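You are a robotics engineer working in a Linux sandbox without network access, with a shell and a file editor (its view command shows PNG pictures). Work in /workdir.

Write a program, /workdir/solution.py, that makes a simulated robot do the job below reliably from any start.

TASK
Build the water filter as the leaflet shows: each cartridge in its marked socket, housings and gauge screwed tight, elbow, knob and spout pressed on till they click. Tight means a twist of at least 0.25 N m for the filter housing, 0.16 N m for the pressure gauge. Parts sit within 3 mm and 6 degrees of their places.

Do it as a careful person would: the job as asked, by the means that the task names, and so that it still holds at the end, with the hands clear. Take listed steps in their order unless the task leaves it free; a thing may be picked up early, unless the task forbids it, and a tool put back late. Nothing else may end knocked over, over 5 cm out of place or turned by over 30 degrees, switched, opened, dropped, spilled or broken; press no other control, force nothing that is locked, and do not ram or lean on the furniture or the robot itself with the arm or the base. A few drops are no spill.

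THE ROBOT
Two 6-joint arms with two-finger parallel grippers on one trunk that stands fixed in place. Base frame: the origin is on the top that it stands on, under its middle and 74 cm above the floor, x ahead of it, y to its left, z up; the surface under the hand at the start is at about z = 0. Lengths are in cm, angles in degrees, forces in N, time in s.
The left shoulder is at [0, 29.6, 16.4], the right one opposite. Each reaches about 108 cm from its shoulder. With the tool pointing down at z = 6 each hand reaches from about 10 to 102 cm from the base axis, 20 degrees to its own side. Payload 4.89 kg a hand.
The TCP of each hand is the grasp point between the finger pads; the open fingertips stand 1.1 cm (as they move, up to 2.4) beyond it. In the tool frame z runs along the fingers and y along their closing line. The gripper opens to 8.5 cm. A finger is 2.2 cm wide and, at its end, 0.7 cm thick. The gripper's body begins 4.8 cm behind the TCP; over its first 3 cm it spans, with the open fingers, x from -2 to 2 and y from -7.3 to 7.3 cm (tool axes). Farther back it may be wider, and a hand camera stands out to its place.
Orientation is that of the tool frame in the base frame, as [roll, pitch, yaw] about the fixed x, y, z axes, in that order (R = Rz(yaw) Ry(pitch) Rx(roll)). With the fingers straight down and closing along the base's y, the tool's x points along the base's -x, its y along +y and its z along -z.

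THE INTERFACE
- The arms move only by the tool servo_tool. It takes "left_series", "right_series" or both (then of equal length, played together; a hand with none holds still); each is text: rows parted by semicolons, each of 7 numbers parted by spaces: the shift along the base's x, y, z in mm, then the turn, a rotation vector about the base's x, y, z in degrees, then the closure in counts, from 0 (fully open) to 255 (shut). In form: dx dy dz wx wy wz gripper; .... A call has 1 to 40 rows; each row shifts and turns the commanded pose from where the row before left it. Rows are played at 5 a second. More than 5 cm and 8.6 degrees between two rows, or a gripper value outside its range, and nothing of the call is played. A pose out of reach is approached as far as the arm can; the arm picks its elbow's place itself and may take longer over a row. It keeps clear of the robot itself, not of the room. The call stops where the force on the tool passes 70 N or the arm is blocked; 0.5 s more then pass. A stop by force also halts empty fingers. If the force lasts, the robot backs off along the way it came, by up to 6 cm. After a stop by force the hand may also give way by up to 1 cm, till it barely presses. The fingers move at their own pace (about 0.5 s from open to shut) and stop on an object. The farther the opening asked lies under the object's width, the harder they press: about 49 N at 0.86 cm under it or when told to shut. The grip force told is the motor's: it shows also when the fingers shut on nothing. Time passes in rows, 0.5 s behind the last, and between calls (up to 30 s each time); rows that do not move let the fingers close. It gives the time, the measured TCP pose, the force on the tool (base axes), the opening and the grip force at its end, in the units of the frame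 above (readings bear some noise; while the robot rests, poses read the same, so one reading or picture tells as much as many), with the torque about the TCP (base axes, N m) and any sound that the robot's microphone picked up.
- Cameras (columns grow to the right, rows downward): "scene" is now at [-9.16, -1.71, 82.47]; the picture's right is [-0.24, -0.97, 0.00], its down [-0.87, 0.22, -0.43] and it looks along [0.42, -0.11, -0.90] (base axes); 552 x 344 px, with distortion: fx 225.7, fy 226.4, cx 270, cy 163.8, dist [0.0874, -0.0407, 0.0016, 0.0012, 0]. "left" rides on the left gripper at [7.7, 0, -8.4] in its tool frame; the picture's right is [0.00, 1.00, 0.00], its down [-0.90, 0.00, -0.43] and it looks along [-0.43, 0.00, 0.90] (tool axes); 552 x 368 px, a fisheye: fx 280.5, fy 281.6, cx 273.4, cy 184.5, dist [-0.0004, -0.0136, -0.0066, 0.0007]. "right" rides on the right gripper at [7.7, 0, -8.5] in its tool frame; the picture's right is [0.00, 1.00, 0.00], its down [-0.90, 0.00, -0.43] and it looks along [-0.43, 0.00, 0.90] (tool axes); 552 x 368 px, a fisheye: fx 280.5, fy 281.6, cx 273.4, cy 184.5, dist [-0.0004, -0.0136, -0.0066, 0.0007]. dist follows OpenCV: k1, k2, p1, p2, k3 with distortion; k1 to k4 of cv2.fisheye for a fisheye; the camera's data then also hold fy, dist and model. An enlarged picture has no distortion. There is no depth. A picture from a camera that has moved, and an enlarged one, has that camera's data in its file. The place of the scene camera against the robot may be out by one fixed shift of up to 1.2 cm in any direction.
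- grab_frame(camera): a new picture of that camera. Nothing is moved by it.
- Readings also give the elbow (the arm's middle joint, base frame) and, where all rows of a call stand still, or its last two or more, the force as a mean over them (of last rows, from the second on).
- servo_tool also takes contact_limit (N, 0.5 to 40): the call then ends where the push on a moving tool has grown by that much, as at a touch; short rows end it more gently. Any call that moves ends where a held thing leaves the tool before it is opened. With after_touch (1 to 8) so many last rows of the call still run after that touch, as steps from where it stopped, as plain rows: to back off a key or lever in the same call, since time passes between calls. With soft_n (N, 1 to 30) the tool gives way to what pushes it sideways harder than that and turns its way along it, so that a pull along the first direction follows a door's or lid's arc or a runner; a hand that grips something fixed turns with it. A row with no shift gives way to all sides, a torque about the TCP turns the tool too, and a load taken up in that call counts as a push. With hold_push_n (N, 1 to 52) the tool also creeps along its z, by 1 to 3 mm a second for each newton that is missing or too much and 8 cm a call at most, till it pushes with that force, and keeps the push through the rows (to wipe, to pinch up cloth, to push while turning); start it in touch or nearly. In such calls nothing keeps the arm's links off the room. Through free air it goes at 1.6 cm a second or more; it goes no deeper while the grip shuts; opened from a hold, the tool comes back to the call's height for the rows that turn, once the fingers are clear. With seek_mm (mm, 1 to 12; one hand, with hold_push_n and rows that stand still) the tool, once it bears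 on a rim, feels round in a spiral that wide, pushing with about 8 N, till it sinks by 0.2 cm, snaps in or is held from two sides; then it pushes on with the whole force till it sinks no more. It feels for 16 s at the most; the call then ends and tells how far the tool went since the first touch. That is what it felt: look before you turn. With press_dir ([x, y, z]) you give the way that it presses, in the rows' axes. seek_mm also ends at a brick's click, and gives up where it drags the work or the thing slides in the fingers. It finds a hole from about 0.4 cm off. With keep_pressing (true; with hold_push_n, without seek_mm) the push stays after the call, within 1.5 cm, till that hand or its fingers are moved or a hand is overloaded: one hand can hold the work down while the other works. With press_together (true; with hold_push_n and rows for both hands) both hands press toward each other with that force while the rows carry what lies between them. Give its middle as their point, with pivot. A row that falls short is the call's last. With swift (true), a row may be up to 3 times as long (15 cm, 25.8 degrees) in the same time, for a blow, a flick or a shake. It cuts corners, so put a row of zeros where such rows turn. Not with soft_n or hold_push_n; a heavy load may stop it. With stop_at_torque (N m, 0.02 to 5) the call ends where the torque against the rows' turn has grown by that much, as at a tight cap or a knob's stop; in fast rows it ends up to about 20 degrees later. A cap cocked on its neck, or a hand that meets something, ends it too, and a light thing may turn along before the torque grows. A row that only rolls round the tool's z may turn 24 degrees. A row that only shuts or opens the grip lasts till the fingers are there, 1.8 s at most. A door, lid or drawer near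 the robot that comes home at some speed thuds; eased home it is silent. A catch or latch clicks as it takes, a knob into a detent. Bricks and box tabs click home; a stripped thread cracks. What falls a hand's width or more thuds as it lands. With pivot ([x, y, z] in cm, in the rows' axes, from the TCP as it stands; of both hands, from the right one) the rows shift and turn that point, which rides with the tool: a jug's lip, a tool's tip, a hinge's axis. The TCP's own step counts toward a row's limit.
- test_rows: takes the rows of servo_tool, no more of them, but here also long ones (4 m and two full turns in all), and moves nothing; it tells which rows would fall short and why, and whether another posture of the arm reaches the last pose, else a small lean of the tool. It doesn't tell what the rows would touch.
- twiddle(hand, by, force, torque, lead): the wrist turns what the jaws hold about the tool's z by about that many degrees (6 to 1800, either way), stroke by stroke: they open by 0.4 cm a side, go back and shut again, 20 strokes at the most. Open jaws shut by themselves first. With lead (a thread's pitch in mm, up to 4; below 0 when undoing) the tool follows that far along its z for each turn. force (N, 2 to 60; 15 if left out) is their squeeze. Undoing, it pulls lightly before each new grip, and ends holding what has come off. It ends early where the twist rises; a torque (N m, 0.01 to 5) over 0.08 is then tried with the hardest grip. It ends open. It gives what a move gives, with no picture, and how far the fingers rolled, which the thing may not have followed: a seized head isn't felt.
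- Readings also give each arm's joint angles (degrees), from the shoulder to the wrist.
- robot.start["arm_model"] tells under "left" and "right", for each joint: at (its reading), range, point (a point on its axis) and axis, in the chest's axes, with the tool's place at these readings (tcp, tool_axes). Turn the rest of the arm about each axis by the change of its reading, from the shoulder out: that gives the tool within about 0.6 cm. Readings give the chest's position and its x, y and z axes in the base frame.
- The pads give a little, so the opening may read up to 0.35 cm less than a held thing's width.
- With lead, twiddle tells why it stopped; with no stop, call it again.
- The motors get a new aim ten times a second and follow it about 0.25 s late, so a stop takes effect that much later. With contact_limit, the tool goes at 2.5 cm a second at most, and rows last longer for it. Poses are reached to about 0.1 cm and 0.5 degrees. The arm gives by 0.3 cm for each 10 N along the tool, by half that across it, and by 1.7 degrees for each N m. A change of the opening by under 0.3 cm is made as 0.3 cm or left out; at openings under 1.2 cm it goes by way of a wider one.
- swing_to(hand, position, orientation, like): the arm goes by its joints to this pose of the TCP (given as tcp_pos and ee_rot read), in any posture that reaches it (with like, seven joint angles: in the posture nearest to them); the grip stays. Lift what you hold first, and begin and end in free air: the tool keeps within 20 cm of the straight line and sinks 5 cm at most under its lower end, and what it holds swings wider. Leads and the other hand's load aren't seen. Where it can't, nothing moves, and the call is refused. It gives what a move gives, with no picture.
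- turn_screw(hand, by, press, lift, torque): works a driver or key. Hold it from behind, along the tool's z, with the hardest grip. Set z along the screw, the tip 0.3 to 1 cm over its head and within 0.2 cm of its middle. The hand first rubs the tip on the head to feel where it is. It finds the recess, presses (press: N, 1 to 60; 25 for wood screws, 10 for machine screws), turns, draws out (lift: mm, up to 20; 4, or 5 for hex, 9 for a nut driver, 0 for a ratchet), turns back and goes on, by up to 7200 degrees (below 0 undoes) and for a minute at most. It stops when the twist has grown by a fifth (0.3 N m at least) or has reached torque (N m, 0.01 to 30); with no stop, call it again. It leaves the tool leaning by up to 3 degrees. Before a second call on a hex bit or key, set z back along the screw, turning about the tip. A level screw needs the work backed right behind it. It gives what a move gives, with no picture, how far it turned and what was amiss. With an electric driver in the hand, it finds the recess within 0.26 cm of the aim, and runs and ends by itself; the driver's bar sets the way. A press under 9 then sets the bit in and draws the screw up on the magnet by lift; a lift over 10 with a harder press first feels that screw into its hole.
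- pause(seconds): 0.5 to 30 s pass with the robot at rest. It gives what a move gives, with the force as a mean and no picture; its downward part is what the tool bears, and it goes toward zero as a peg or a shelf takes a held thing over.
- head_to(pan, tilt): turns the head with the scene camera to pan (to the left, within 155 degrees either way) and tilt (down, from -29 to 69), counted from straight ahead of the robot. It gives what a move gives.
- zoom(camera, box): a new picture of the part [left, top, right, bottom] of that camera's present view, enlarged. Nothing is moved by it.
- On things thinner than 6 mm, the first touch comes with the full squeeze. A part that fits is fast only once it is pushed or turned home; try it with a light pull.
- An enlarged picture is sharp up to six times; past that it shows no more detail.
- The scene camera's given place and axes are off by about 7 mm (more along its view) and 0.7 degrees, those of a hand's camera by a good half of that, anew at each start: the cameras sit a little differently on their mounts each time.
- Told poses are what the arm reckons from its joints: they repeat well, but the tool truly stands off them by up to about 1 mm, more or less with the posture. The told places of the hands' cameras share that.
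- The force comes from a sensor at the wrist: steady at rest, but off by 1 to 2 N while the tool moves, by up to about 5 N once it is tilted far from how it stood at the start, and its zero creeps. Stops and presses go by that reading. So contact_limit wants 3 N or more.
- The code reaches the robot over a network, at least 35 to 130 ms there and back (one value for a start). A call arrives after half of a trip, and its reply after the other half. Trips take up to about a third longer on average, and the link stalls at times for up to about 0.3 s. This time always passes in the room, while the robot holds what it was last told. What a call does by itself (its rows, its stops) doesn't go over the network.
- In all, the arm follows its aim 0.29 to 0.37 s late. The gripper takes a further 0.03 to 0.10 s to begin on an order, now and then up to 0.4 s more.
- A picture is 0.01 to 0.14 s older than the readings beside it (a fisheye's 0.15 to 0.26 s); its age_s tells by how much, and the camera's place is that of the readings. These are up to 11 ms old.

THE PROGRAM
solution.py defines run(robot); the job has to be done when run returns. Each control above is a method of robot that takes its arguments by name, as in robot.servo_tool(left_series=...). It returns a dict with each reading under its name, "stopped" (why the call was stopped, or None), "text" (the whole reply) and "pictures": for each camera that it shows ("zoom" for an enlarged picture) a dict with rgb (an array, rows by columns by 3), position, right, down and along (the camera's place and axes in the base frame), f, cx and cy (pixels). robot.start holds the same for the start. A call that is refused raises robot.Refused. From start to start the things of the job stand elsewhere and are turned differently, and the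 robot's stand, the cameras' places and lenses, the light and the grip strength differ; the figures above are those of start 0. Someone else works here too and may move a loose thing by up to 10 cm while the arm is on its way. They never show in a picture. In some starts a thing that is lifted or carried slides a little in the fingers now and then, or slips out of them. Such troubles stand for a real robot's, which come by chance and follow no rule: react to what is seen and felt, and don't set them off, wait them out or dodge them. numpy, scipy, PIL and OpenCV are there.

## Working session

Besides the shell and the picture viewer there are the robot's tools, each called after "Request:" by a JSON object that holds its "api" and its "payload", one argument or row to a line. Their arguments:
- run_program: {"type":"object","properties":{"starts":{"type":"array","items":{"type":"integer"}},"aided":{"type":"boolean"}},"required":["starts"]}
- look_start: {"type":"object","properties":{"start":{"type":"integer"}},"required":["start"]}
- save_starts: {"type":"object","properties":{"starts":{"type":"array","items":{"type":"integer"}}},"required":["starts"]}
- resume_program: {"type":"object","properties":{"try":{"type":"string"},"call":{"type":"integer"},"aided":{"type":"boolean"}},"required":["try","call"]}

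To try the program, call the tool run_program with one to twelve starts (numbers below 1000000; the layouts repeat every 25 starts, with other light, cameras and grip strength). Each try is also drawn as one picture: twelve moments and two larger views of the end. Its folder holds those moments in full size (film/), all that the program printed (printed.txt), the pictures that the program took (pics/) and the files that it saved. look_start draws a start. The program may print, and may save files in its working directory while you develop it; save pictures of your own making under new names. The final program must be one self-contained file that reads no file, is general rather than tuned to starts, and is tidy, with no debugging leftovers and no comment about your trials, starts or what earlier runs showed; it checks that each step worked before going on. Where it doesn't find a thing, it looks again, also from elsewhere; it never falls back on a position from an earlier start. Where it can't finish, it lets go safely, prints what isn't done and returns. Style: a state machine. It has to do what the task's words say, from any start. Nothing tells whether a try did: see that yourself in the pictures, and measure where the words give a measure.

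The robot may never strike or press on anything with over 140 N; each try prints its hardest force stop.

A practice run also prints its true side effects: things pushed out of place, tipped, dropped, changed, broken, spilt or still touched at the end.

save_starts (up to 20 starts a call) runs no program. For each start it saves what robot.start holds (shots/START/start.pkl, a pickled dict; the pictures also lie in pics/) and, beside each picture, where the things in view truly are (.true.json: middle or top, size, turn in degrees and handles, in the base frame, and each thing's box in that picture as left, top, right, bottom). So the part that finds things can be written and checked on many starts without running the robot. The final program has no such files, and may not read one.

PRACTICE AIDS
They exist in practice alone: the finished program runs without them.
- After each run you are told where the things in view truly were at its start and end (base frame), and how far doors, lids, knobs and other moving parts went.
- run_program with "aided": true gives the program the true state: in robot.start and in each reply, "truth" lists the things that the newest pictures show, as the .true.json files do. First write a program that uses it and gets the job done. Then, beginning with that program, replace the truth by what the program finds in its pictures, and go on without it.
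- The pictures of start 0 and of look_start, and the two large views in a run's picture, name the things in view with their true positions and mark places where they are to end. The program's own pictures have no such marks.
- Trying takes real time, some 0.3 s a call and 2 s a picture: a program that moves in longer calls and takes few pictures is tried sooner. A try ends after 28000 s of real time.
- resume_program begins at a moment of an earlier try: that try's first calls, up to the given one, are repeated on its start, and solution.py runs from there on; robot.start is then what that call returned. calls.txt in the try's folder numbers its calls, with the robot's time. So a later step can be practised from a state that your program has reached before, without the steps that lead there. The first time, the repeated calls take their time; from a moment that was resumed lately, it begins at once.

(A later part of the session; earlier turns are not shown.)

```bash
cd /workdir; cat src/head.py src/a_geometry.py src/b_shapes.py src/b_z_parts.py
```

```text
import functools

import cv2
import numpy as np
from scipy import ndimage
from scipy.spatial.distance import cdist
from scipy.spatial.transform import Rotation
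# ----------------------------------------------------------------------------
# Poses: 4 x 4 matrices, lengths in cm, angles in degrees
# ----------------------------------------------------------------------------
EX, EY, EZ = np.eye(3)
FLIP = np.diag([-1.0, 1.0, -1.0])  # the tool with its fingers straight down


def norm(v):
    return float(np.linalg.norm(v))


def unit(v):
    v = np.asarray(v, float)
    return v / (np.linalg.norm(v, axis=-1, keepdims=True) + 1e-12)


def rot(vector):
    """Rotation matrix of a rotation vector."""
    return cv2.Rodrigues(np.radians(np.asarray(vector, float)))[0]


def rotvec(R):
    return Rotation.from_matrix(R).as_rotvec(degrees=True)


def angle_between(a, b):
    return float(np.degrees(np.arccos(np.clip(unit(a) @ unit(b), -1, 1))))


def rot_between(a, b):
    """The shortest rotation that takes direction a to direction b."""
    axis = np.cross(a, b)
    return rot(unit(axis if norm(axis) > 1e-9 else across(a)) * angle_between(a, b))


def across(a):
    """Some unit vector at right angles to a."""
    return unit(np.cross(a, EZ if abs(unit(a)[2]) < 0.9 else EX))


def heading(degrees):
    return np.array([np.cos(np.radians(degrees)), np.sin(np.radians(degrees)), 0.0])


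def yaw_of(v):
    return float(np.degrees(np.arctan2(v[1], v[0])))


def wrap(degrees):
    return (degrees + 180.0) % 360.0 - 180.0


def pose(position=(0, 0, 0), R=None):
    T = np.eye(4)
    T[:3, 3] = position
    if R is not None:
        T[:3, :3] = R
    return T


def frame(position, z, y):
    """The pose whose z axis is z and whose y axis is as near to y as can be."""
    z = unit(z)
    x = unit(np.cross(y, z))
    return pose(position, np.column_stack([x, np.cross(z, x), z]))


def inv(T):
    return pose(-T[:3, :3].T @ T[:3, 3], T[:3, :3].T)


def apply(T, points):
    return np.asarray(points, float) @ T[:3, :3].T + T[:3, 3]


def shifted(T, shift):
    return pose(T[:3, 3] + shift, T[:3, :3])


def turned(T, vector, about=None):
    """T turned by a rotation vector about a point (its own origin if none is given)."""
    about = T[:3, 3] if about is None else np.asarray(about, float)
    R = rot(vector)
    return pose(about + R @ (T[:3, 3] - about), R @ T[:3, :3])


def twist(six):
    return pose(six[:3], rot(six[3:]))


def difference(A, B):
    """Shift and rotation vector that lead from A to B."""
    return B[:3, 3] - A[:3, 3], rotvec(B[:3, :3] @ A[:3, :3].T)


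def between(A, B, count):
    """Poses on the straight way from A (left out) to B."""
    shift, turn = difference(A, B)
    return [pose(A[:3, 3] + shift * k / count, rot(turn * k / count) @ A[:3, :3]) for k in range(1, count + 1)]


# ----------------------------------------------------------------------------
# Shapes: turned profiles, boxes and printed marks, with their outlines
# ----------------------------------------------------------------------------
# A material's usual look against the table: log brightness, log red/green, log blue/green.
MATERIALS = {
    "table": (0.0, 0.0, 0.0),
    "white": (0.55, 0.05, -0.10),
    "grey": (-0.15, 0.0, 0.0),
    "black": (-0.8, 0.0, 0.0),
    "slate": (-0.45, 0.0, 0.03),
    "hole": (-1.3, 0.0, 0.0),
    "blue": (-0.1, -0.65, 0.50),
    "clear": (0.1, -0.22, 0.17),
    "green": (-0.4, -0.7, -0.45),
    "red": (-0.1, 0.80, -0.25),
    "brass": (-0.2, 0.35, -0.9),
    "wood": (0.1, 0.32, -0.5),
    "chrome": (0.1, 0.03, -0.05),
}
MATERIAL = {name: k for k, name in enumerate(MATERIALS)}
LOOKS = np.array(list(MATERIALS.values()))


def ring(centre, axis, radius, spacing):
    """Points and tangents round a circle."""
    count = int(max(8, 2 * np.pi * round(radius, 1) / spacing))
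    phase = (np.arange(count)[:, None] + 0.5) * 2 * np.pi / count
    u = across(axis)
    v = np.cross(axis, u)
    return centre + radius * (np.cos(phase) * u + np.sin(phase) * v), np.cos(phase) * v - np.sin(phase) * u


class Shape:
    """A rigid thing in its own frame. It can be ray-cast and tells its outline from any eye."""

    def __init__(self):
        self.strips = []  # cone strips: origin, axis, r0, z0, r1, z1, material
        self.circles = []  # centre, axis, radius
        self.boxes = []  # centre, half sizes, material
        self.marks = []  # flat rectangles on a top face: centre, half sizes, material
        self.lines = []  # two ends

    def lathe(self, origin, axis, profile, material):
        """Profile points are (r, z) or (r, z, material from there on)."""
        origin, axis = np.array(origin, float), unit(axis)
        for a, b in zip(profile, profile[1:]):
            material = a[2] if len(a) > 2 else material
            self.strips.append([*origin, *axis, a[0], a[1], b[0], b[1], MATERIAL[material]])
        self.circles += [(origin + axis * p[1], axis, p[0]) for p in profile if p[0] > 0.05]
        return self

    def tube(self, points, radius, material):
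        for a, b in zip(np.array(points, float), np.array(points[1:], float)):
            self.strips.append([*a, *unit(b - a), radius, -0.05, radius, norm(b - a) + 0.05, MATERIAL[material]])
        return self

    def box(self, centre, half, material):
        centre, half = np.array(centre, float), np.array(half, float)
        self.boxes.append((centre, half, MATERIAL[material]))
        for k in range(3):
            for i, j in ((1, 1), (1, -1), (-1, 1), (-1, -1)):
                middle, reach = np.roll([0, i, j], k) * half, np.eye(3)[k] * half
                self.lines.append((centre + middle - reach, centre + middle + reach))
        return self

    def mark(self, centre, half, material):
        centre = np.array(centre, float)
        self.marks.append((centre, half, MATERIAL[material]))
        corners = [centre + [i * half, j * half, 0] for i, j in ((1, 1), (1, -1), (-1, -1), (-1, 1))]
        self.lines += [(0.85 * a + 0.15 * b, 0.15 * a + 0.85 * b) for a, b in zip(corners, corners[1:] + corners[:1])]
        return self

    def cast(self, eye, rays):
        """Distance, material and surface normal where each ray first meets the shape."""
        depth = np.full(len(rays), np.inf)
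        material = np.zeros(len(rays), int)
        normal = np.zeros((len(rays), 3))
        if self.strips:
            S = np.array(self.strips)
            offset, axis = eye - S[:, :3], S[:, 3:6]
            r0, z0, r1, z1 = S[:, 6:10].T
            flat = np.abs(z1 - z0) < 1e-6
            slope = (r1 - r0) / np.where(flat, 1.0, z1 - z0)
            oz, dz, od = (offset * axis).sum(1), rays @ axis.T, rays @ offset.T
            oo, reach = (offset ** 2).sum(1) - oz ** 2, r0 + slope * (oz - z0)
            a = 1 - dz ** 2 * (1 + slope ** 2)
            b = od - oz * dz - reach * slope * dz
            with np.errstate(all="ignore"):
                root = np.sqrt(b * b - a * (oo - reach ** 2))
                t = np.full(a.shape, np.inf)
                for tried in ((-b - root) / a, (-b + root) / a):
                    z = oz + tried * dz
                    t = np.where(((z - z0) * (z - z1) <= 0) & (tried > 0) & (tried < t), tried, t)
                level = (z0 - oz) / dz
                r2 = oo + 2 * level * (od - oz * dz) + level ** 2 * (1 - dz ** 2)
                t = np.where(flat, np.where(((r2 - r0 ** 2) * (r2 - r1 ** 2) <= 0) & (level > 0), level, np.inf), t)
            k = t.argmin(1)
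            depth = t[np.arange(len(rays)), k]
            hit = np.isfinite(depth)
            local = offset[k] + rays * np.where(hit, depth, 0)[:, None]
            radial = unit(local - axis[k] * (local * axis[k]).sum(1)[:, None])
            normal = unit(radial * (z1 - z0)[k, None] - axis[k] * (r1 - r0)[k, None]) * hit[:, None]
            material = np.where(hit, S[k, 10], 0).astype(int)
        for centre, half, stuff in self.boxes:
            with np.errstate(all="ignore"):
                ends = np.array([(centre - half - eye) / rays, (centre + half - eye) / rays])
            enter, leave = ends.min(0), ends.max(0).min(1)
            t = enter.max(1)
            hit = (t < leave) & (t > 0) & (t < depth)
            depth[hit], material[hit], normal[hit] = t[hit], stuff, np.eye(3)[enter.argmax(1)][hit]
        for centre, half, stuff in self.marks:
            spot = eye + rays * np.where(np.isfinite(depth), depth, 0)[:, None] - centre
            material[(np.abs(spot) < [half, half, 0.02]).all(1)] = stuff
        return depth, material, normal

    def finish(self):
        """Works out what stays the same once all pieces are added."""
        self.strips = np.array(self.strips).reshape(-1, 11)
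        skin = [c + h * np.array(np.meshgrid(*[np.linspace(-1, 1, int(k) + 2) for k in h])).reshape(3, -1).T
                for c, h, _ in self.boxes]
        for strip in self.strips:
            origin, axis, (r0, z0, r1, z1) = strip[:3], strip[3:6], strip[6:10]
            for share in np.linspace(0, 1, int(abs(z1 - z0)) + 2):
                skin.append(ring(origin + axis * (z0 + share * (z1 - z0)), axis, r0 + share * (r1 - r0), 0.9)[0])
        skin = np.vstack(skin)
        self.skin = skin[np.unique(np.round(skin / 0.6), axis=0, return_index=True)[1]]
        self.centre = (skin.min(0) + skin.max(0)) / 2
        self.reach = np.linalg.norm(skin - self.centre, axis=1).max()
        return self

    def distance(self, points):
        """How far points lie outside the shape, taken as solid."""
        beyond = [np.abs(points - centre) - half for centre, half, _ in self.boxes]
        S = self.strips[np.abs(self.strips[:, 9] - self.strips[:, 7]) > 0.05]
        local = points[:, None] - S[:, :3]
        z = (local * S[:, 3:6]).sum(-1)
        r = np.sqrt(np.maximum((local ** 2).sum(-1) - z ** 2, 0)) - np.maximum(S[:, 6], S[:, 8])
        z = np.abs(z - (S[:, 7] + S[:, 9]) / 2) - np.abs(S[:, 9] - S[:, 7]) / 2
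        beyond = np.concatenate([np.stack([r, z, 0 * z - 99], -1)] + [b[:, None] for b in beyond], 1)
        return (np.linalg.norm(np.maximum(beyond, 0), axis=-1) + np.minimum(beyond.max(-1), 0)).min(1)

    def outline(self, eye, spacing):
        """Points and tangents along every curve that may show as an edge."""
        rings = [ring(centre, axis, radius, spacing) for centre, axis, radius in self.circles]
        points, tangents = [r[0] for r in rings], [r[1] for r in rings]
        lines = list(self.lines)
        for strip in np.array(self.strips):
            origin, axis, (r0, z0, r1, z1) = strip[:3], strip[3:6], strip[6:10]
            height = (eye - origin) @ axis
            side = eye - origin - height * axis
            if abs(z1 - z0) > 0.22:
                cosine = (r0 + (r1 - r0) / (z1 - z0) * (height - z0)) / (norm(side) + 1e-9)
                for sign in (1, -1) if abs(cosine) < 1 else ():
                    radial = cosine * unit(side) + sign * np.sqrt(1 - cosine ** 2) * np.cross(axis, unit(side))
                    lines.append((origin + axis * z0 + r0 * radial, origin + axis * z1 + r1 * radial))
        for a, b in lines:
            count = int(max(1, round(norm(b - a) / spacing)))
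            points.append(a + np.outer((np.arange(count) + 0.5) / count, b - a))
            tangents.append(np.tile(unit(b - a), (count, 1)))
        return np.vstack(points), np.vstack(tangents)




# ----------------------------------------------------------------------------
# The kit: every part has its origin at its foot, z along its axis, x to its side arm
# ----------------------------------------------------------------------------
PLATE = 2.9
COLLARS = [(-8.4, 2.8), (0.0, 2.8), (8.4, 2.8)]
PORT_IN, PORT_BAR, PORT_TAP, PORT_OUT = (-10.8, -4.4), (-4.2, -4.4), (4.2, -4.4), (10.8, -4.4)


def turned_part(profile, material):
    return Shape().lathe([0, 0, 0], EZ, profile, material)


def base_shape():
    shape = Shape().box([0, 0, PLATE / 2], [13.47, 6.97, PLATE / 2], "white")
    shape.mark([-2.87, -1.0, PLATE], 0.53, "black").mark([5.55, -1.0, PLATE], 0.53, "green")
    for collar in COLLARS:
        shape.lathe([*collar, 0], EZ, [(2.34, PLATE), (2.34, 4.38), (2.26, 4.5), (2.05, 4.5), (2.05, 3.0),
                                       (0.5, 3.0), (0.5, 4.1), (0.4, 4.2), (0, 4.2)], "grey")
    shape.lathe([*PORT_IN, 0], EZ, [(1.1, PLATE), (1.1, 4.5), (0.82, 4.5), (0.66, 4.3, "hole"), (0.66, 3), (0, 3)], "grey")
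    shape.lathe([*PORT_BAR, 0], EZ, [(0.5, 3.5), (0.5, 4.55), (0.4, 4.65), (0, 4.65)], "brass")
    shape.lathe([*PORT_TAP, 0], EZ, [(1.3, PLATE), (1.3, 3.7), (1.1, 3.9), (0.4, 3.9, "brass"), (0.4, 5), (0, 5)], "chrome")
    return shape.lathe([*PORT_OUT, 0], EZ, [(1.2, PLATE), (1.2, 3.7), (1, 3.9), (0.5, 3.9), (0.5, 5.3), (0, 5.3)], "chrome")


def cartridge_shape(body, caps):
    return turned_part([(0, 2, "hole"), (0.62, 2), (0.62, 0.15, caps), (0.78, 0), (1.8, 0), (1.8, 0.7), (1.75, 0.7, body),
                        (1.75, 9.3, caps), (1.8, 9.3), (1.8, 10), (0.78, 10), (0.62, 9.85, "hole"), (0.62, 8), (0, 8)], caps)


def elbow_shape():
    shape = turned_part([(0, 1.2), (0.62, 1.2), (0.62, 0), (1.0, 0), (1.0, 0.22, "blue"), (1.0, 0.38, "white"),
                         (1.0, 2.7), (0.7, 3.0), (0, 3.0)], "white")
    return shape.lathe([0, 0, 2.1], EX, [(0.75, 0.6), (0.75, 2.3), (0.52, 2.3, "blue"), (0.52, 2.62), (0, 2.62)], "white")


def spout_shape():
    shape = turned_part([(0, 0), (0.9, 0), (0.9, 3.1), (0.43, 3.5)], "chrome")
    bend = [(2.25 - 2.25 * np.cos(a), 0, 7.2 + 2.25 * np.sin(a)) for a in np.radians(np.arange(0, 181, 22.5))]
    shape.tube([(0, 0, 3.5), *bend, (4.5, 0, 6.1)], 0.43, "chrome")
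    return shape.lathe([4.5, 0, 0], EZ, [(0, 5.6), (0.5, 5.6), (0.5, 6.1), (0.43, 6.1)], "chrome")


SHAPES = {kind: shape.finish() for kind, shape in {
    "base": base_shape(),
    "gasket": turned_part([(2.45, 0), (2.95, 0), (2.95, 0.5), (2.45, 0.5), (2.45, 0)], "red"),
    "sediment": cartridge_shape("white", "white"),
    "carbon": cartridge_shape("black", "slate"),
    "mineral": cartridge_shape("green", "white"),
    "housing": turned_part([(0, 9.9), (2.45, 9.9), (2.45, 8.2, "clear"), (2.45, 1.4, "blue"), (2.45, 0), (2.95, 0),
                            (2.95, 1.4), (2.75, 1.4, "clear"), (2.75, 8.2, "blue"), (2.87, 8.2), (2.87, 9.95),
                            (2.0, 10.7), (0, 10.7)], "blue"),
    "strainer": turned_part([(0, 0), (0.6, 0), (0.6, 0.25, "grey"), (0.6, 2.3, "white"), (0.6, 2.6), (0, 2.6)], "white"),
    "elbow": elbow_shape(),
    "gauge": turned_part([(0, 0), (0.88, 0), (0.88, 0.92, "chrome"), (1.9, 0.92), (1.9, 2.87), (1.75, 3.0, "white"),
                          (0, 3.0)], "brass"),
    "knob": turned_part([(0, 0), (1.18, 0), (1.18, 1.5), (1.4, 1.5), (1.4, 2.5), (1.1, 2.8), (0, 2.8)], "blue"),
    "spout": spout_shape(),
    "rest": Shape().box([0, 0, 0.75], [12.0, 3.4, 0.75], "wood"),
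    "board": Shape().box([0, 0, 0.5], [14.0, 3.2, 0.5], "wood"),
    "leaflet": Shape().box([0, 9.65, 13.25], [21.0, 9.65, 13.25], "white"),
}.items()}


class Thing:
    """Something on the table or in a hand, at pose T."""

    def __init__(self, kind, T):
        self.kind, self.T, self.shape = kind, T, SHAPES[kind]

    @property
    def centre(self):
        return apply(self.T, self.shape.centre)

    def distance(self, points):
        return self.shape.distance(apply(inv(self.T), points))
```

```bash
cd /workdir; cat src/c_arms.py src/d_motion.py
```

```text
# ----------------------------------------------------------------------------
# The arms: kinematics, bodies and free paths
# ----------------------------------------------------------------------------
HANDS = ("left", "right")
OTHER = {"left": "right", "right": "left"}
JOINT_MARGIN = 2.5


class Arm:
    """One arm. Joints are arrays [..., 6]; the left arm is the mirror image of the right."""

    SHOULDER, UPPER, FORE, ELBOW_IN, WRIST_OUT, WRIST, TOOL = 13.8, 42.5, 39.2, 13.1, 12.7, 10.0, 24.2

    def __init__(self, hand, start):
        model = start["arm_model"][hand]
        chest = pose(start["chest position"], np.array(start["chest axes"]).T)
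        self.mirror = np.array([1.0, 1.0 if hand == "right" else -1.0, 1.0])
        self.root = apply(chest, model["point"][0]) * self.mirror
        self.low, self.high = np.delete(np.array(model["range"], float), 2, axis=0).T

    def chain(self, q):
        """Points and directions along the arm, and the tool's pose."""
        a = np.radians(np.asarray(q, float))[..., None]
        out = np.cos(a[..., 0, :]) * EX + np.sin(a[..., 0, :]) * EY
        side = np.cross(EZ, out)
        fore_angle = a[..., 1, :] + a[..., 2, :]
        pitch = fore_angle - a[..., 3, :]
        upper = np.sin(a[..., 1, :]) * out + np.cos(a[..., 1, :]) * EZ
        fore = np.sin(fore_angle) * out + np.cos(fore_angle) * EZ
        link = np.cos(pitch) * out - np.sin(pitch) * EZ
        z = np.sin(a[..., 4, :]) * np.cross(side, link) + np.cos(a[..., 4, :]) * side
        x = -np.cos(a[..., 5, :]) * link - np.sin(a[..., 5, :]) * np.cross(z, link)
        shoulder = self.root + self.SHOULDER * side
        elbow = shoulder + self.UPPER * upper
        wrist1 = elbow - self.ELBOW_IN * side + self.FORE * fore
        wrist2 = wrist1 + self.WRIST_OUT * side
        wrist3 = wrist2 + self.WRIST * link
        m = self.mirror
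        T = np.zeros(z.shape[:-1] + (4, 4))
        T[..., :3, 0], T[..., :3, 2] = x * m, z * m
        T[..., :3, 1], T[..., :3, 3], T[..., 3, 3] = np.cross(z * m, x * m), (wrist3 + self.TOOL * z) * m, 1
        return T, [v * m for v in (shoulder, elbow, wrist1, wrist2, wrist3, side, upper, fore, link, z)]

    def tool(self, q):
        return self.chain(q)[0]

    def solve(self, T):
        """Joints for tool poses [..., 4, 4] with the elbow up, NaN where there are none."""
        T = np.asarray(T)
        x, z = T[..., :3, 0] * self.mirror, T[..., :3, 2] * self.mirror
        wrist3 = T[..., :3, 3] * self.mirror - self.TOOL * z - self.root
        offset = self.SHOULDER - self.ELBOW_IN + self.WRIST_OUT
        with np.errstate(invalid="ignore"):
            q1 = np.arctan2(wrist3[..., 1], wrist3[..., 0]) - np.arcsin(offset / np.hypot(wrist3[..., 0], wrist3[..., 1]))
            out = np.cos(q1)[..., None] * EX + np.sin(q1)[..., None] * EY
            side = np.cross(EZ, out)
            q5 = np.arccos(np.clip((z * side).sum(-1), -1, 1))
            link = unit(np.cross(z, side))
            pitch = np.arctan2(-link[..., 2], (link * out).sum(-1))
            wrist2 = wrist3 - self.WRIST * link
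            ahead, up = (wrist2 * out).sum(-1), wrist2[..., 2]
            q3 = np.arccos((ahead ** 2 + up ** 2 - self.UPPER ** 2 - self.FORE ** 2) / (2 * self.UPPER * self.FORE))
            q2 = np.arctan2(ahead, up) - np.arctan2(self.FORE * np.sin(q3), self.UPPER + self.FORE * np.cos(q3))
            q6 = np.arctan2(-(x * np.cross(z, link)).sum(-1), -(x * link).sum(-1))
            q = np.degrees(np.stack([q1, q2, q3, q2 + q3 - pitch, q5, q6], -1))
            middle = (self.low + self.high) / 2
            q = middle + wrap(q - middle)
            return np.where(self.allows(q)[..., None], q, np.nan)

    def allows(self, q):
        inside = ((q > self.low + JOINT_MARGIN) & (q < self.high - JOINT_MARGIN)).all(-1)
        a = np.radians(q)
        ahead = (self.UPPER * np.sin(a[..., 1]) + self.FORE * np.sin(a[..., 1] + a[..., 2])
                 + self.WRIST * np.cos(a[..., 1] + a[..., 2] - a[..., 3]))
        return inside & (q[..., 4] > 15) & (q[..., 4] < 165) & (q[..., 2] > 15) & (ahead > 12)

    def links(self, q):
        """The arm as capsules from the foot out: both ends [..., n, 3] and the radii."""
        T, (shoulder, elbow, w1, w2, w3, side, upper, fore, link, z) = self.chain(q)
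        root = self.root * self.mirror + 0 * shoulder
        inner = elbow - self.ELBOW_IN * side

        def held(*point):
            return T[..., :3, :3] @ np.array(point, float) + T[..., :3, 3]

        capsules = [
            (root - 16 * EZ, root - 10 * EZ, 7.0),
            (root - 10 * EZ, root + 2 * EZ, 6.0),
            (shoulder - 10 * side, shoulder + 2 * side, 6.0),
            (shoulder, shoulder + 40 * upper, 5.0),
            (inner + 2 * side, inner + 14 * side, 5.5),
            (inner + fore, inner + 39 * fore, 3.8),
            (w1 - 2 * side, w1 + 12 * side, 4.0),
            (w2 - link, w2 + 11 * link, 4.0),
            (w3 - 2 * z, w3 + 6 * z, 4.0),
            (held(0, 0, -18), held(0, 0, -12), 4.0),
            (held(-3.8, 0, -10.3), held(8.0, 0, -10.1), 2.5),
            (held(0, -5.4, -8), held(0, 5.4, -8), 2.1),
            (held(0, -5.6, -4.5), held(0, 5.6, -4.5), 2.0),
            (held(0, -4.4, -0.3), held(0, 4.4, -0.3), 1.8),
        ]
        a, b, radius = zip(*capsules)
        return np.stack(a, -2), np.stack(b, -2), np.array(radius)


def segment_gaps(a0, a1, b0, b1):
    """Least distances between segments; the arguments broadcast."""
    u, v, w = a1 - a0, b1 - b0, a0 - b0
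    uu, vv, uv, uw, vw = (u * u).sum(-1), (v * v).sum(-1), (u * v).sum(-1), (u * w).sum(-1), (v * w).sum(-1)
    s = np.clip((uv * vw - vv * uw) / (uu * vv - uv * uv + 1e-6), 0, 1)
    t = np.clip((uv * s + vw) / vv, 0, 1)
    s = np.clip((uv * t - uw) / uu, 0, 1)
    return np.linalg.norm(w + u * s[..., None] - v * t[..., None], axis=-1)




def fingertip(gap):
    """How far the fingertips stand beyond the TCP."""
    return min(2.42, np.sqrt(32.66 - (gap / 2 - 0.5) ** 2) - 3.22)


@functools.lru_cache(maxsize=None)
def hand_balls(gap):
    """The gripper at an opening as balls (x, y, z, radius) in the tool frame."""
    tip, half = fingertip(gap), gap / 2
    knuckle = np.array([half + 2.55, tip - 5.1])
    driver = np.array([np.interp(gap, [0, 3.5, 8.5], [5.6, 6.2, 6.3]), np.interp(gap, [0, 3.5, 8.5], [-6.4, -7.3, -8.9])])
    pad = [(0, 0), (0.7, 0)] + [(y, z) for z in (0.6, 1.2, 2.0, 2.8, 3.7) for y in (0, 1.35)]
    finger = [(x, half + y, tip - z, 0) for x in (-1.1, -0.4, 0.4, 1.1) for y, z in pad]
    for a, b, width in (([half + 0.9, tip - 3.9], knuckle, 0.75), (knuckle, driver, 0.75),
                        ([half + 0.8, tip - 4.1], [1.3, -7.9], 1.35)):
        finger += [(x, y, z, 0.7) for y, z in np.linspace(a, b, 5) for x in (-width, 0, width)]
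    finger = np.array(finger)
    body = [(x, y, -6.1, 1.3) for x in (-0.7, 0.7) for y in (-1.5, 0, 1.5)]
    body += [(0, y, z, 2.4) for y in (-2.5, 0, 2.5) for z in (-8.0, -10)]
    body += [(0, 0, z, 4.0) for z in (-12.5, -14.5, -16.5)]
    body += [(x, 0, z, 2.0) for x in (-4.2, 4.8, 7.3, 8.7) for z in (-9.6, -11)]
    return np.vstack([finger, finger * [1, -1, 1, 1], body])


# ----------------------------------------------------------------------------
# Moving: the controls in terms of poses, and paths that keep clear of everything
# ----------------------------------------------------------------------------
OPEN = 8.5
TRAVEL_FLOOR = 9.5  # nothing of a travelling hand or its load comes within TRAVEL_ROOM of this height
TRAVEL_ROOM = 2.0
PARKS = [np.array([swing, -5.0, 90.0, 85.0, 90.0, 0.0]) for swing in (-70, -115, -162)]
POLE = (np.array([[0, 0, 1], [-10, 0, 11], [0.9, 0, 11], [-9, 0, 83]], float),
        np.array([[0, 0, 7], [6, 0, 11], [-12.2, 0, 76.4], [-9, 0, 84]], float), np.array([5.5, 3.2, 2.2, 9.0]))
SELF_PAIRS = np.array([(i, j) for j, first in enumerate((5, 5, 5, 6, 9, 9, 10)) for i in range(first, 14)]).T
ARMS_APART = np.full((14, 14), 3.0)
ARMS_APART[9:, 9:], ARMS_APART[10:, 10:] = 0.0, -99.0  # the grippers are kept apart by their finer model


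class Setback(Exception):
    """A step didn't come out as it should."""


class Rig:
    """The robot with its latest readings, what it holds and what stands round it."""

    def __init__(self, robot):
        self.robot = robot
        self.readings = dict(robot.start)
        self.arms = {hand: Arm(hand, robot.start) for hand in HANDS}
        self.closure = {hand: 0 for hand in HANDS}
        self.load = {hand: None for hand in HANDS}  # the thing held and its pose in the tool frame
        self.things = []
        self.random = np.random.default_rng(1)

    # --- readings ---
    def note(self, reply):
        self.readings.update(reply)
        return reply

    def tool(self, hand):
        turn = Rotation.from_euler("xyz", self.readings[hand + "_ee_rot"], degrees=True)
        return pose(self.readings[hand + "_tcp_pos"], turn.as_matrix())

    def joints(self, hand):
        return np.delete(np.array(self.readings[hand + "_joint angles"], float), 2)

    def gap(self, hand):
        return self.readings[hand + "_finger_gap"]

    def force(self, hand):
        return np.array(self.readings[hand + "_force"], float)

    def torque(self, hand):
        return np.array(self.readings[hand + "_ft_torque"], float)

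    # --- plain moves ---
    def rows(self, hand, poses):
        steps = [difference(A, B) for A, B in zip([self.tool(hand), *poses], poses)]
        text = ";".join(" ".join(f"{v:.3f}" for v in (*shift * 10, *turn)) + f" {self.closure[hand]}" for shift, turn in steps)
        return {hand + "_series": text}

    def play(self, hand, poses, **options):
        """Runs through the poses. Gives the last reply."""
        for first in range(0, len(poses), 40):
            reply = self.note(self.robot.servo_tool(**self.rows(hand, poses[first:first + 40]), **options))
            if self.load[hand]:
                thing, grip = self.load[hand]
                thing.T = self.tool(hand) @ grip
            if reply["stopped"] or "out of reach" in reply["text"]:
                break
        return reply

    def line(self, hand, goal, step=2.0, **options):
        """Moves straight to a pose, by so many cm a row."""
        shift, turn = difference(self.tool(hand), goal)
        count = int(max(norm(shift) / step, norm(turn) / 8)) + 1
        return self.play(hand, between(self.tool(hand), goal, count), **options)

    def stand(self, hand, count=1, **options):
        return self.play(hand, [self.tool(hand)] * count, **options)

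    def settle(self, hand, goal):
        """Works off what is left of the way to a pose in free air."""
        for _ in range(3):
            shift, turn = difference(self.tool(hand), goal)
            if norm(shift) < 0.04 and norm(turn) < 0.3:
                break
            self.line(hand, goal)

    def ease(self, hand, unloaded=0.0, keep=0.0):
        """Takes the strain out of the arm, but for a push of so many N, so that it doesn't spring when it lets go."""
        for _ in range(3):
            T, strain = self.tool(hand), self.force(hand) - unloaded - keep * EZ
            if norm(strain) < 2.0:
                break
            give = 0.015 * (strain + T[:3, 2] * (strain @ T[:3, 2]))
            self.play(hand, [turned(shifted(T, give), self.torque(hand) * 1.2)])

    def jaws(self, hand, gap):
        self.closure[hand] = int(np.clip(round(255 * (1 - gap / OPEN)), 0, 255))
        return self.stand(hand)

    # --- room to move ---
    def balls(self, gap, load):
        balls = hand_balls(round(gap, 1))
        if load:
            skin = apply(load[1], load[0].shape.skin)
            balls = np.vstack([balls, np.column_stack([skin, np.full(len(skin), 0.1)])])
        return balls

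    def room_for(self, points, radii, skip=(), floor=0.0):
        """The least gap between sets of balls [m, n, 3] and the things or the table."""
        gaps = points[..., 2] - floor - radii
        radii = np.broadcast_to(radii, gaps.shape)
        held = [load[0] for load in self.load.values() if load]
        for thing in self.things:
            if thing not in skip and thing not in held:
                near = np.linalg.norm(points - thing.centre, axis=-1) - radii < thing.shape.reach + 3
                if near.any():
                    gaps[near] = np.minimum(gaps[near], thing.distance(points[near]) - radii[near])
        return gaps.min(-1)

    def arm_is_clear(self, hand, Q, other):
        """Whether the arm's links keep off the robot, the table and the things at joints Q [m, 6]."""
        arm = self.arms[hand]
        a, b, r = arm.links(Q)
        i, j = SELF_PAIRS
        clear = arm.allows(Q) & (segment_gaps(a[:, i], b[:, i], a[:, j], b[:, j]) - r[i] - r[j] > 3.7).all(1)
        clear &= (segment_gaps(a[:, 3:, None], b[:, 3:, None], POLE[0], POLE[1]) - r[3:, None] - POLE[2] > 2).all((1, 2))
        c, d, _ = self.arms[OTHER[hand]].links(other)
        gaps = segment_gaps(a[:, :, None], b[:, :, None], c[..., None, :, :], d[..., None, :, :]) - r[:, None] - r
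        clear &= (gaps > ARMS_APART).all((1, 2))
        shares = np.linspace(0, 1, 7)[:, None, None, None]
        points = (a[:, 3:9] + shares * (b - a)[:, 3:9]).transpose(1, 0, 2, 3).reshape(len(Q), -1, 3)
        clear &= self.room_for(points, np.tile(r[3:9], 7)) > 2
        ahead = b[..., 0] + np.maximum(b[..., 2] - 52, 0)  # a wall stands ahead, with a shelf high up
        return clear & (np.abs(b[..., 1]).max(1) < 105) & (ahead.max(1) < 72) & (b[..., 0].min(1) > -60)

    def room(self, hand, Q, gap=None, load="held", skip=(), floor=0.0, other=None):
        """How far the hand with its load stays off everything at joints Q [m, 6]; -inf where the arm can't be.

        The other arm counts as it stands, or as parked at the joints given."""
        Q = np.atleast_2d(Q)
        load = self.load[hand] if load == "held" else load
        room = np.full(len(Q), -np.inf)
        good = np.flatnonzero(np.isfinite(Q).all(1))
        if len(good):
            good = good[self.arm_is_clear(hand, Q[good], self.joints(OTHER[hand]) if other is None else other)]
        if len(good):
            balls = self.balls(self.gap(hand) if gap is None else gap, load)
            T = self.arms[hand].tool(Q[good])
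            points = balls[:, :3] @ T[:, :3, :3].transpose(0, 2, 1) + T[:, None, :3, 3]
            room[good] = self.room_for(points, balls[:, 3], (*skip, load and load[0]), floor)
            if other is None:
                theirs = self.balls(self.gap(OTHER[hand]), None if self.holds(OTHER[hand], skip) else self.load[OTHER[hand]])
                spots = apply(self.tool(OTHER[hand]), theirs[:, :3])
                for k, mine in zip(good, points):
                    if norm(mine.mean(0) - spots.mean(0)) < 32:
                        room[k] = min(room[k], (cdist(mine, spots) - balls[:, 3:] - theirs[:, 3]).min())
        return room

    def holds(self, hand, things):
        return bool(self.load[hand]) and self.load[hand][0] in things

    # --- free paths ---
    def joint_path(self, hand, goal):
        """Corners of a clear path in joint space from the present joints, or None."""
        start = self.joints(hand)
        ends = np.array([start, goal])
        needed = min(TRAVEL_ROOM, self.room(hand, ends).clip(0.4).min() - 0.2)
        floor = TRAVEL_FLOOR
        while floor > 0 and (self.room(hand, ends, floor=floor) < np.minimum(needed, self.room(hand, ends))).any():
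            floor -= 1.0

        def free(a, b):
            """The share of the way from a to b that is clear."""
            shares = np.linspace(0, 1, int(np.abs((b - a) * [1, 1, 0.8, 0.5, 0.4, 0.25]).max() / 1.5) + 2)[1:]
            Q = a + shares[:, None] * (b - a)
            bad = (self.room(hand, Q, floor=max(floor, 0)) < needed) & (np.abs(Q - start).max(1) > 2.5)
            return 1.0 if not bad.any() else max(0.0, shares[bad.argmax()] - 2 * shares[0])

        def branch(tree, k):
            return [] if k is None else branch(tree, tree[k][1]) + [tree[k][0]]

        def grow(tree, toward, most):
            k = int(np.argmin([norm((q - toward) * [1, 1, 0.8, 0.5, 0.4, 0.25]) for q, _ in tree]))
            q = tree[k][0]
            toward = q + (toward - q) * min(1.0, most / (np.abs(toward - q).max() + 1e-9))
            share = free(q, toward)
            if share > 0.1:
                tree.append((q + share * (toward - q), k))
            return share

        if free(start, goal) == 1:
            return [start, goal]
        trees = [(start, None)], [(goal, None)]
        for attempt in range(300):
            mine, theirs = trees[::1 if attempt % 2 else -1]
            share = self.random.random()
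            aim = start + share * (goal - start) + self.random.normal(size=6) * (12 + attempt / 5) - [0, 12, 15, 27, 0, 0]
            if grow(mine, aim, 40) > 0.1 and grow(theirs, mine[-1][0], 999) == 1:
                path = branch(trees[0], len(trees[0]) - 1) + branch(trees[1], len(trees[1]) - 1)[::-1][1:]
                short = [path[0]]
                while len(path) > 1:
                    path = path[next(k for k in range(len(path) - 1, 0, -1) if k == 1 or free(path[0], path[k]) == 1):]
                    short.append(path[0])
                return short
        return None

    def path_poses(self, hand, corners):
        """Rows along a joint path, gentle at each corner."""
        poses = []
        for a, b in zip(corners, corners[1:]):
            T = self.arms[hand].tool(np.linspace(a, b, 61))
            steps = [max(norm(shift) / 4.2, norm(turn) / 7.5) for shift, turn in map(difference, T, T[1:])]
            length = np.concatenate([[0], np.cumsum(np.maximum(steps, np.abs(b - a).max() / 600))])
            count = int(length[-1]) + 1
            marks = np.append(np.linspace(0, length[-1], 2 * count + 1)[1::2], length[-1])
            poses += list(self.arms[hand].tool(a + np.interp(marks, length, np.linspace(0, 1, 61))[:, None] * (b - a)))
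        return poses

    def make_way(self, hand, Q, farther=0):
        """Parks the other arm as far out as it takes for this one to stand at all the joints Q."""
        if farther or not np.isfinite(self.room(hand, Q)).all():
            if not self.load[OTHER[hand]]:
                parks = [park for park in PARKS[farther:] if np.isfinite(self.room(hand, Q, other=park)).all()]
                self.travel(OTHER[hand], (parks or PARKS[-1:])[0], polite=True)

    def travel(self, hand, goal, polite=False):
        """Takes the hand to a pose, or the arm to six joint angles, by a clear path."""
        target = goal if goal.ndim == 2 else self.arms[hand].tool(goal)
        joints = self.arms[hand].solve(target)
        if not self.room(hand, joints, other=PARKS[-1])[0] > 0:
            raise Setback(f"the {hand} hand has no room where it is to go")
        for attempt in range(3):
            if np.abs(joints - self.joints(hand)).max() < 0.3:
                return
            if not polite:
                self.make_way(hand, joints, attempt)
            corners = self.joint_path(hand, joints) if self.room(hand, joints)[0] > 0 else None
            if corners:
                reply = self.play(hand, self.path_poses(hand, corners)[:-1] + [target])
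                if reply["stopped"]:
                    raise Setback(f"the {hand} hand was stopped on its way: {reply['stopped']}")
                if norm(difference(self.tool(hand), target)[0]) < 0.5:
                    return
        raise Setback(f"the {hand} arm finds no way")
```

```bash
cd /workdir; cat src/e_views.py dev/x0.py dev/x1.py dev/x2.py
```

```text
# ----------------------------------------------------------------------------
# Seeing: the hands' cameras and their enlarged pictures
# ----------------------------------------------------------------------------
def camera_pose(picture):
    return frame(picture["position"], picture["along"], picture["down"])


class Camera:
    """A hand's camera. Its error is the correction of its told place, in the tool frame."""

    def __init__(self, rig, hand):
        self.rig, self.hand = rig, hand
        self.lens = rig.robot.start["pictures"][hand]
        self.place = inv(rig.tool(hand)) @ camera_pose(self.lens)
        self.error = np.eye(4)

    def aim(self, point, distance, sight, yaw, raised=8.0):
        """The tool pose that shows a point along a line of sight, so many degrees above the picture's middle."""
        eye = frame(np.asarray(point) - distance * unit(sight), sight, heading(yaw))
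        return eye @ twist([0, 0, 0, -raised, 0, 0]) @ inv(self.place)

    def view(self, point, size):
        """An enlarged picture of a square of this size round a point."""
        x, y, z = local = apply(inv(self.rig.tool(self.hand) @ self.error @ self.place), point)
        lens, off_axis = self.lens, np.arctan2(np.hypot(x, y), z)
        height, width = lens["rgb"].shape[:2]
        middle = np.array([lens["cx"], lens["cy"]]) + lens["f"] * off_axis * unit([x, y])
        half = min(max(lens["f"] * np.arctan(size / 2 / norm(local)), 40), height / 2 - 1)
        middle = np.clip(middle, half, [width - half, height - half])
        box = [int(v) for v in (*(middle - half), *(middle - half + int(2 * half)))]
        return View(self.rig.robot.zoom(camera=self.hand, box=box)["pictures"]["zoom"], self)


class View:
    """A picture without distortion, and where it was taken from."""

    def __init__(self, picture, camera):
        self.camera, self.rgb = camera, picture["rgb"]
        self.f, self.middle = picture["f"], np.array([picture["cx"], picture["cy"]])
        self.tool = camera.rig.tool(camera.hand)
        self.told = inv(self.tool) @ camera_pose(picture)

    @property
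    def T(self):
        return self.tool @ self.camera.error @ self.told


import pickle
KINDS={'filter base':'base','rubber gasket':'gasket','sediment cartridge':'sediment','carbon cartridge':'carbon','mineral cartridge':'mineral','filter housing':'housing','mesh strainer':'strainer','inlet elbow':'elbow','pressure gauge':'gauge','tap knob':'knob','swan-neck spout':'spout','water filter leaflet':'leaflet'}
def from_truth(t,flip=False):
    k=KINDS[t['name']]; c=np.array(t['centre'],float); y=t['yaw']+180*flip
    if k=='leaflet': return Thing(k,pose(c*[1,1,0]-heading(y+90)*9.65,rot([0,0,y])))
    if t['tilt']<45: return Thing(k,pose([c[0],c[1],t['foot_top_z'][0]],rot([0,0,y])))
    if k=='housing': T=frame(c,heading(y),EZ); return Thing(k,T@pose([0,0,-5.35]))
    if k=='elbow': T=frame(c,heading(y-90),-EZ)@twist([0,0,0,0,0,6.5]); return Thing(k,T@pose([-.8,0,-1.5]))
    if k=='spout': T=frame(c,heading(y-90)-.075*EZ,EZ)@twist([0,0,0,0,0,-3]); return Thing(k,T@pose([-2.05,0,-4.95]))
def info(rig,h,tag='',r=None):
    l=rig.readings; extra=''
    if r is not None:
        extra=[x[:230] for x in r['text'].split('\n') if not x.startswith(('time:','left_','right_','chest','head pan','left joints','right joints'))]
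    print(tag,'t',l['time'],l[h+'_tcp_pos'],l[h+'_ee_rot'],'F',l[h+'_force'],'T',l[h+'_ft_torque'],'gap',l[h+'_finger_gap'],l[h+'_grasp_force'],extra or '')
def down(p,yaw): return pose(p,rot([0,0,yaw])@FLIP)
def resumed(robot,start):
    s=pickle.load(open(f'/workdir/shots/{start}/start.pkl','rb')); now=dict(robot.start); r=robot.pause(seconds=.5)
    s.update({k:v for k,v in r.items() if k!='pictures'}); s['pictures']={}; s['truth']=[]
    for c in ('scene','left','right'):
        r=robot.grab_frame(camera=c); s['pictures'].update(r['pictures']); s['truth']+=r['truth']
    robot.start=s
def setup(robot):
    rig=Rig(robot); seen=set()
    for t in robot.start['truth']:
        if tuple(t['centre']) not in seen and t['name'] in KINDS: seen.add(tuple(t['centre'])); rig.things.append(from_truth(t))
    if 'left' in robot.start.get('pictures',{}) and 'right' in robot.start['pictures']: rig.cams={h:Camera(rig,h) for h in HANDS}
    return rig
def get(rig,kind): return sorted([t for t in rig.things if t.kind==kind],key=lambda t:-t.T[0,3])
def snap(rig,h,p,size,show=None):
    v=rig.cams[h].view(p,size); return v
def truth(rig,name,near=None,cam='scene',rad=5):
    r=rig.robot.grab_frame(camera=cam)
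    out=[t for t in r['truth'] if any(n in t['name'] for n in name.split()) and (near is None or norm((np.array(t['centre'])-near)[:2])<rad)]
    print('   truth',[(t['name'].split()[-1],t['centre'],t['yaw'],t['tilt'],t['foot_top_z']) for t in out]); return out
def best_yaw(rig,h,p,yaws,gap,skip=()):
    Ts=np.array([down(p,y) for y in yaws]); Q=rig.arms[h].solve(Ts); r=rig.room(h,Q,gap=gap,skip=skip,other=PARKS[-1])
    return yaws[int(np.argmax(r.clip(max=1)-np.nan_to_num(np.abs(Q[:,5]))/1000))]
def watch(rig,h,p,dist=26,elev=35):
    """Puts the other camera where it sees a point from the side."""
    c=[]
    for az in range(0,360,15):
        s=heading(az)*np.cos(np.radians(elev))-EZ*np.sin(np.radians(elev))
        T=rig.cams[h].aim(p,dist,s,az+180); q=rig.arms[h].solve(T)
        if rig.room(h,q)[0]>2: c.append((abs(wrap(az-(90 if h=='right' else -90))),az,T))
    if c: rig.travel(h,min(c,key=lambda x:x[:2])[2])
    elif elev<70: watch(rig,h,p,dist+4,elev+8)

PARKED=PARKS[0]
_play=Rig.play
def play(self,hand,poses,**o):
    a=self.tool(hand); r=_play(self,hand,poses,**o); e=self.tool(hand)[:3,3]-poses[-1][:3,3]
    if norm(e)>.25 and not o: print('!! off',e.round(2),'from',a[:3,3].round(2),'goal',poses[-1][:3,3].round(2),len(poses)); info(self,hand,'  ',r)
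    return r
Rig.play=play
import traceback
class attempt:
    def __enter__(s): pass
    def __exit__(s,t,e,tb):
        if t: print('FAIL',repr(e),[f.lineno for f in traceback.extract_tb(tb)]); return True
def run(robot):
    rig=setup(robot); L,R='left','right'; base=get(rig,'base')[0]; by=yaw_of(base.T[:3,0])
    rig.travel(L,PARKED); h=R
    G=get(rig,'gasket'); ry=yaw_of(G[0].T[:3,0])
    for k,(g,depth,tilt,ask) in enumerate(zip(G,(.7,.6,.7),(0,0,10),(.45,.3,.55))):
      with attempt():
        p=g.T[:3,3].copy(); y=best_yaw(rig,h,p+[0,0,3],[ry,ry+180],3); s=heading(y+90)*2.6
        z=.5-depth+2.42
        rig.make_way(h,rig.arms[h].solve(down(p+s+[0,0,z],y))); rig.travel(h,down(p+s+[0,0,14],y)); rig.jaws(h,1.6); rig.line(h,down(p+s+[0,0,z],y),step=1)
        r=rig.jaws(h,ask); info(rig,h,'pinch',r)
        rig.load[h]=(g,inv(rig.tool(h))@g.T)
        rig.line(h,down(p+s+[0,0,15],y)); t=truth(rig,'gasket',p,h)
        off=rot([0,0,-y])@(np.array(t[0]['centre'])-rig.tool(h)[:3,3]); off[2]=0
        c=apply(base.T,[*COLLARS[k],0]); y=best_yaw(rig,h,c+[0,0,15],[by+90,by-90,by,by+180],1); s=-rot([0,0,y])@off
        at=lambda zz: turned(down(c+s+[0,0,z+zz],y),np.cross(EZ,-unit(s))*tilt,about=c+s+[0,0,zz])
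        rig.travel(h,at(12)); rig.line(h,at(5.3))
        r=rig.line(h,at(4.0),step=.1,contact_limit=3); info(rig,h,'down')
        r=rig.jaws(h,1.6); rig.load[h]=None
        rig.line(h,at(8)); truth(rig,'gasket',c,h); rig.jaws(h,5.05)
        for yy in (y,y+90*(1 if rig.joints(h)[5]>0 else -1)):
            rig.line(h,down(c+[0,0,7.4],yy)); r=rig.line(h,down(c+[0,0,5.0],yy),step=.2,contact_limit=12); info(rig,h,'push',r if 'click' in r['text'] else None)
            rig.line(h,down(c+[0,0,8],yy)); truth(rig,'gasket',c,h)
        snap(rig,h,c+[0,0,4],10); rig.line(h,down(c+[0,0,14],yy))
    def carry(kind,t,width,tipz,xy,yaws,top):
        p=t.T[:3,3].copy(); z=tipz+fingertip(width); y=best_yaw(rig,h,p+[0,0,z],list(range(0,360,30)),width+1.6)
        rig.make_way(h,rig.arms[h].solve(down(p+[0,0,z],y))); rig.travel(h,down(p+[0,0,max(z+6,14)],y)); rig.jaws(h,width+1.6); rig.line(h,down(p+[0,0,z],y),step=1)
        r=rig.jaws(h,max(0,width-1)); info(rig,h,kind+' grip',r); rig.load[h]=(t,inv(rig.tool(h))@t.T)
        rig.line(h,down(p+[0,0,z+15],y)); rig.stand(h,3); info(rig,h,'lifted'); snap(rig,h,t.centre,12)
        c=apply(base.T,[*xy,0]); y=best_yaw(rig,h,c+[0,0,z+3],[by+a for a in yaws],width,skip=[base])
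        at=lambda zz,a=0: down(c+[0,0,z+zz],y+a)
        rig.travel(h,at(15)); rig.line(h,at(top+.5)); r=rig.line(h,at(2),step=.2,contact_limit=4); info(rig,h,'touch, foot %.2f'%(rig.tool(h)[2,3]-z))
        return at,z,c
    def push(z,fs):
        for f in fs:
            r=rig.stand(h,6,hold_push_n=f); info(rig,h,'push %d foot %.2f'%(f,rig.tool(h)[2,3]-z),r)
    def leave(kind,c,w):
        rig.jaws(h,w+1.2); rig.load[h]=None; rig.line(h,shifted(rig.tool(h),[0,0,5])); snap(rig,h,c+[0,0,5],14); truth(rig,kind+' base',c,h,15); rig.line(h,shifted(rig.tool(h),[0,0,9]))
    with attempt():
        at,z,c=carry('sediment',get(rig,'sediment')[0],3.6,7.5,COLLARS[0],(0,90,180,270),4.5); push(z,(8,20,40)); leave('sediment',c,3.6)
    with attempt():
        t=[t for t in get(rig,'housing') if t.T[2,2]>.9][0]
        at,z,c=carry('housing',t,5.74,8.3,COLLARS[0],(0,90,180,270),5.5); push(z,(8,))
        for k in range(7):
            T=rig.tool(h); r=rig.play(h,[turned(T,[0,0,-10*(i+1)]) for i in range(9)],hold_push_n=10,stop_at_torque=.3); info(rig,h,'turn foot %.2f'%(rig.tool(h)[2,3]-z),r)
            if r['stopped']: break
            rig.jaws(h,6.7); rig.line(h,pose(rig.tool(h)[:3,3],T[:3,:3])); rig.jaws(h,4.7)
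        leave('housing',c,5.74)
    with attempt():
        at,z,c=carry('strainer',get(rig,'strainer')[0],1.2,1.6,PORT_IN,(90,270),4.5); push(z,(8,20)); leave('strainer',c,1.2)
    with attempt():
        at,z,c=carry('gauge',get(rig,'gauge')[0],3.8,1.3,PORT_BAR,(90,270),4.7); push(z,(8,))
        for k in range(12):
            T=rig.tool(h); r=rig.play(h,[turned(T,[0,0,-10*(i+1)]) for i in range(4)],hold_push_n=10,stop_at_torque=.2); info(rig,h,'turn foot %.2f'%(rig.tool(h)[2,3]-z),r)
            if r['stopped']: break
            rig.jaws(h,4.7); rig.line(h,pose(rig.tool(h)[:3,3],T[:3,:3])); rig.jaws(h,2.8)
        leave('gauge',c,3.8)
    with attempt():
        at,z,c=carry('knob',get(rig,'knob')[0],2.8,1.2,PORT_TAP,(90,270),5); push(z,(8,20,35,50)); leave('knob',c,2.8)
def run(robot):
    resumed(robot,0)
    rig=setup(robot); h='right'; base=get(rig,'base')[0]; by=yaw_of(base.T[:3,0])
    rig.closure[h]=136
    def tr(kind,c):
        r=robot.grab_frame(camera=h); t=[t for t in r['truth'] if kind in t['name'] and norm((np.array(t['centre'])-c)[:2])<4][0]; b=[t for t in r['truth'] if 'base' in t['name']][0]
        return t['yaw']-b['yaw'],t['foot_top_z'][0],b['centre'][:2],b['yaw']
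    def grab(c,w,z,y0,under):
        rig.jaws(h,w+1); rig.line(h,down(c+[0,0,z],y0)); rig.settle(h,down(c+[0,0,z],y0)); rig.jaws(h,w-under); info(rig,h,'gripped')
    def steps(n,d,kind,c,**o):
        out=[]
        for i in range(n):
            r=rig.play(h,[turned(rig.tool(h),[0,0,-d/2]),turned(rig.tool(h),[0,0,-d])],**o); out.append('%.1f:%.2f%s'%(rig.readings[h+'_ee_rot'][2],rig.torque(h)[2],'!' if 'heard' in r['text'] else ''))
            if rig.torque(h)[2]>lim: break
        print(' '.join(out),rig.force(h),tr(kind,c)); return rig.torque(h)[2]>lim
    with attempt():
        c=get(rig,'gauge')[0].T[:3,3]*[1,1,0]; y0=by-90+30; lim=.3
        rig.travel(h,down(c+[0,0,18],y0)); print(tr('gauge',c))
        for k in range(14):
            grab(c,3.8,7.6,y0,.3)
            if steps(*((10,3) if k<2 else (6,10)),'gauge',c): break
        rig.jaws(h,5); print(tr('gauge',c)); rig.line(h,down(c+[0,0,22],y0))
    with attempt():
        c=[t for t in get(rig,'housing') if t.T[2,2]>.9][0].T[:3,3]*[1,1,0]; z=13.9; y0=by-90+100; lim=.6
        rig.jaws(h,6.7); rig.travel(h,down(c+[0,0,z+8],y0))
        for k in range(3):
            grab(c,5.74,z,y0,.3); T=rig.tool(h); rig.play(h,[turned(T,[0,0,-10*(i+1)]) for i in range(12)]); info(rig,h,'turned'); print(tr('housing',c))
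        for k in range(3):
            grab(c,5.74,z,y0,.3)
            if steps(30,3,'housing',c): break
        rig.jaws(h,6.7); print(tr('housing',c))
```

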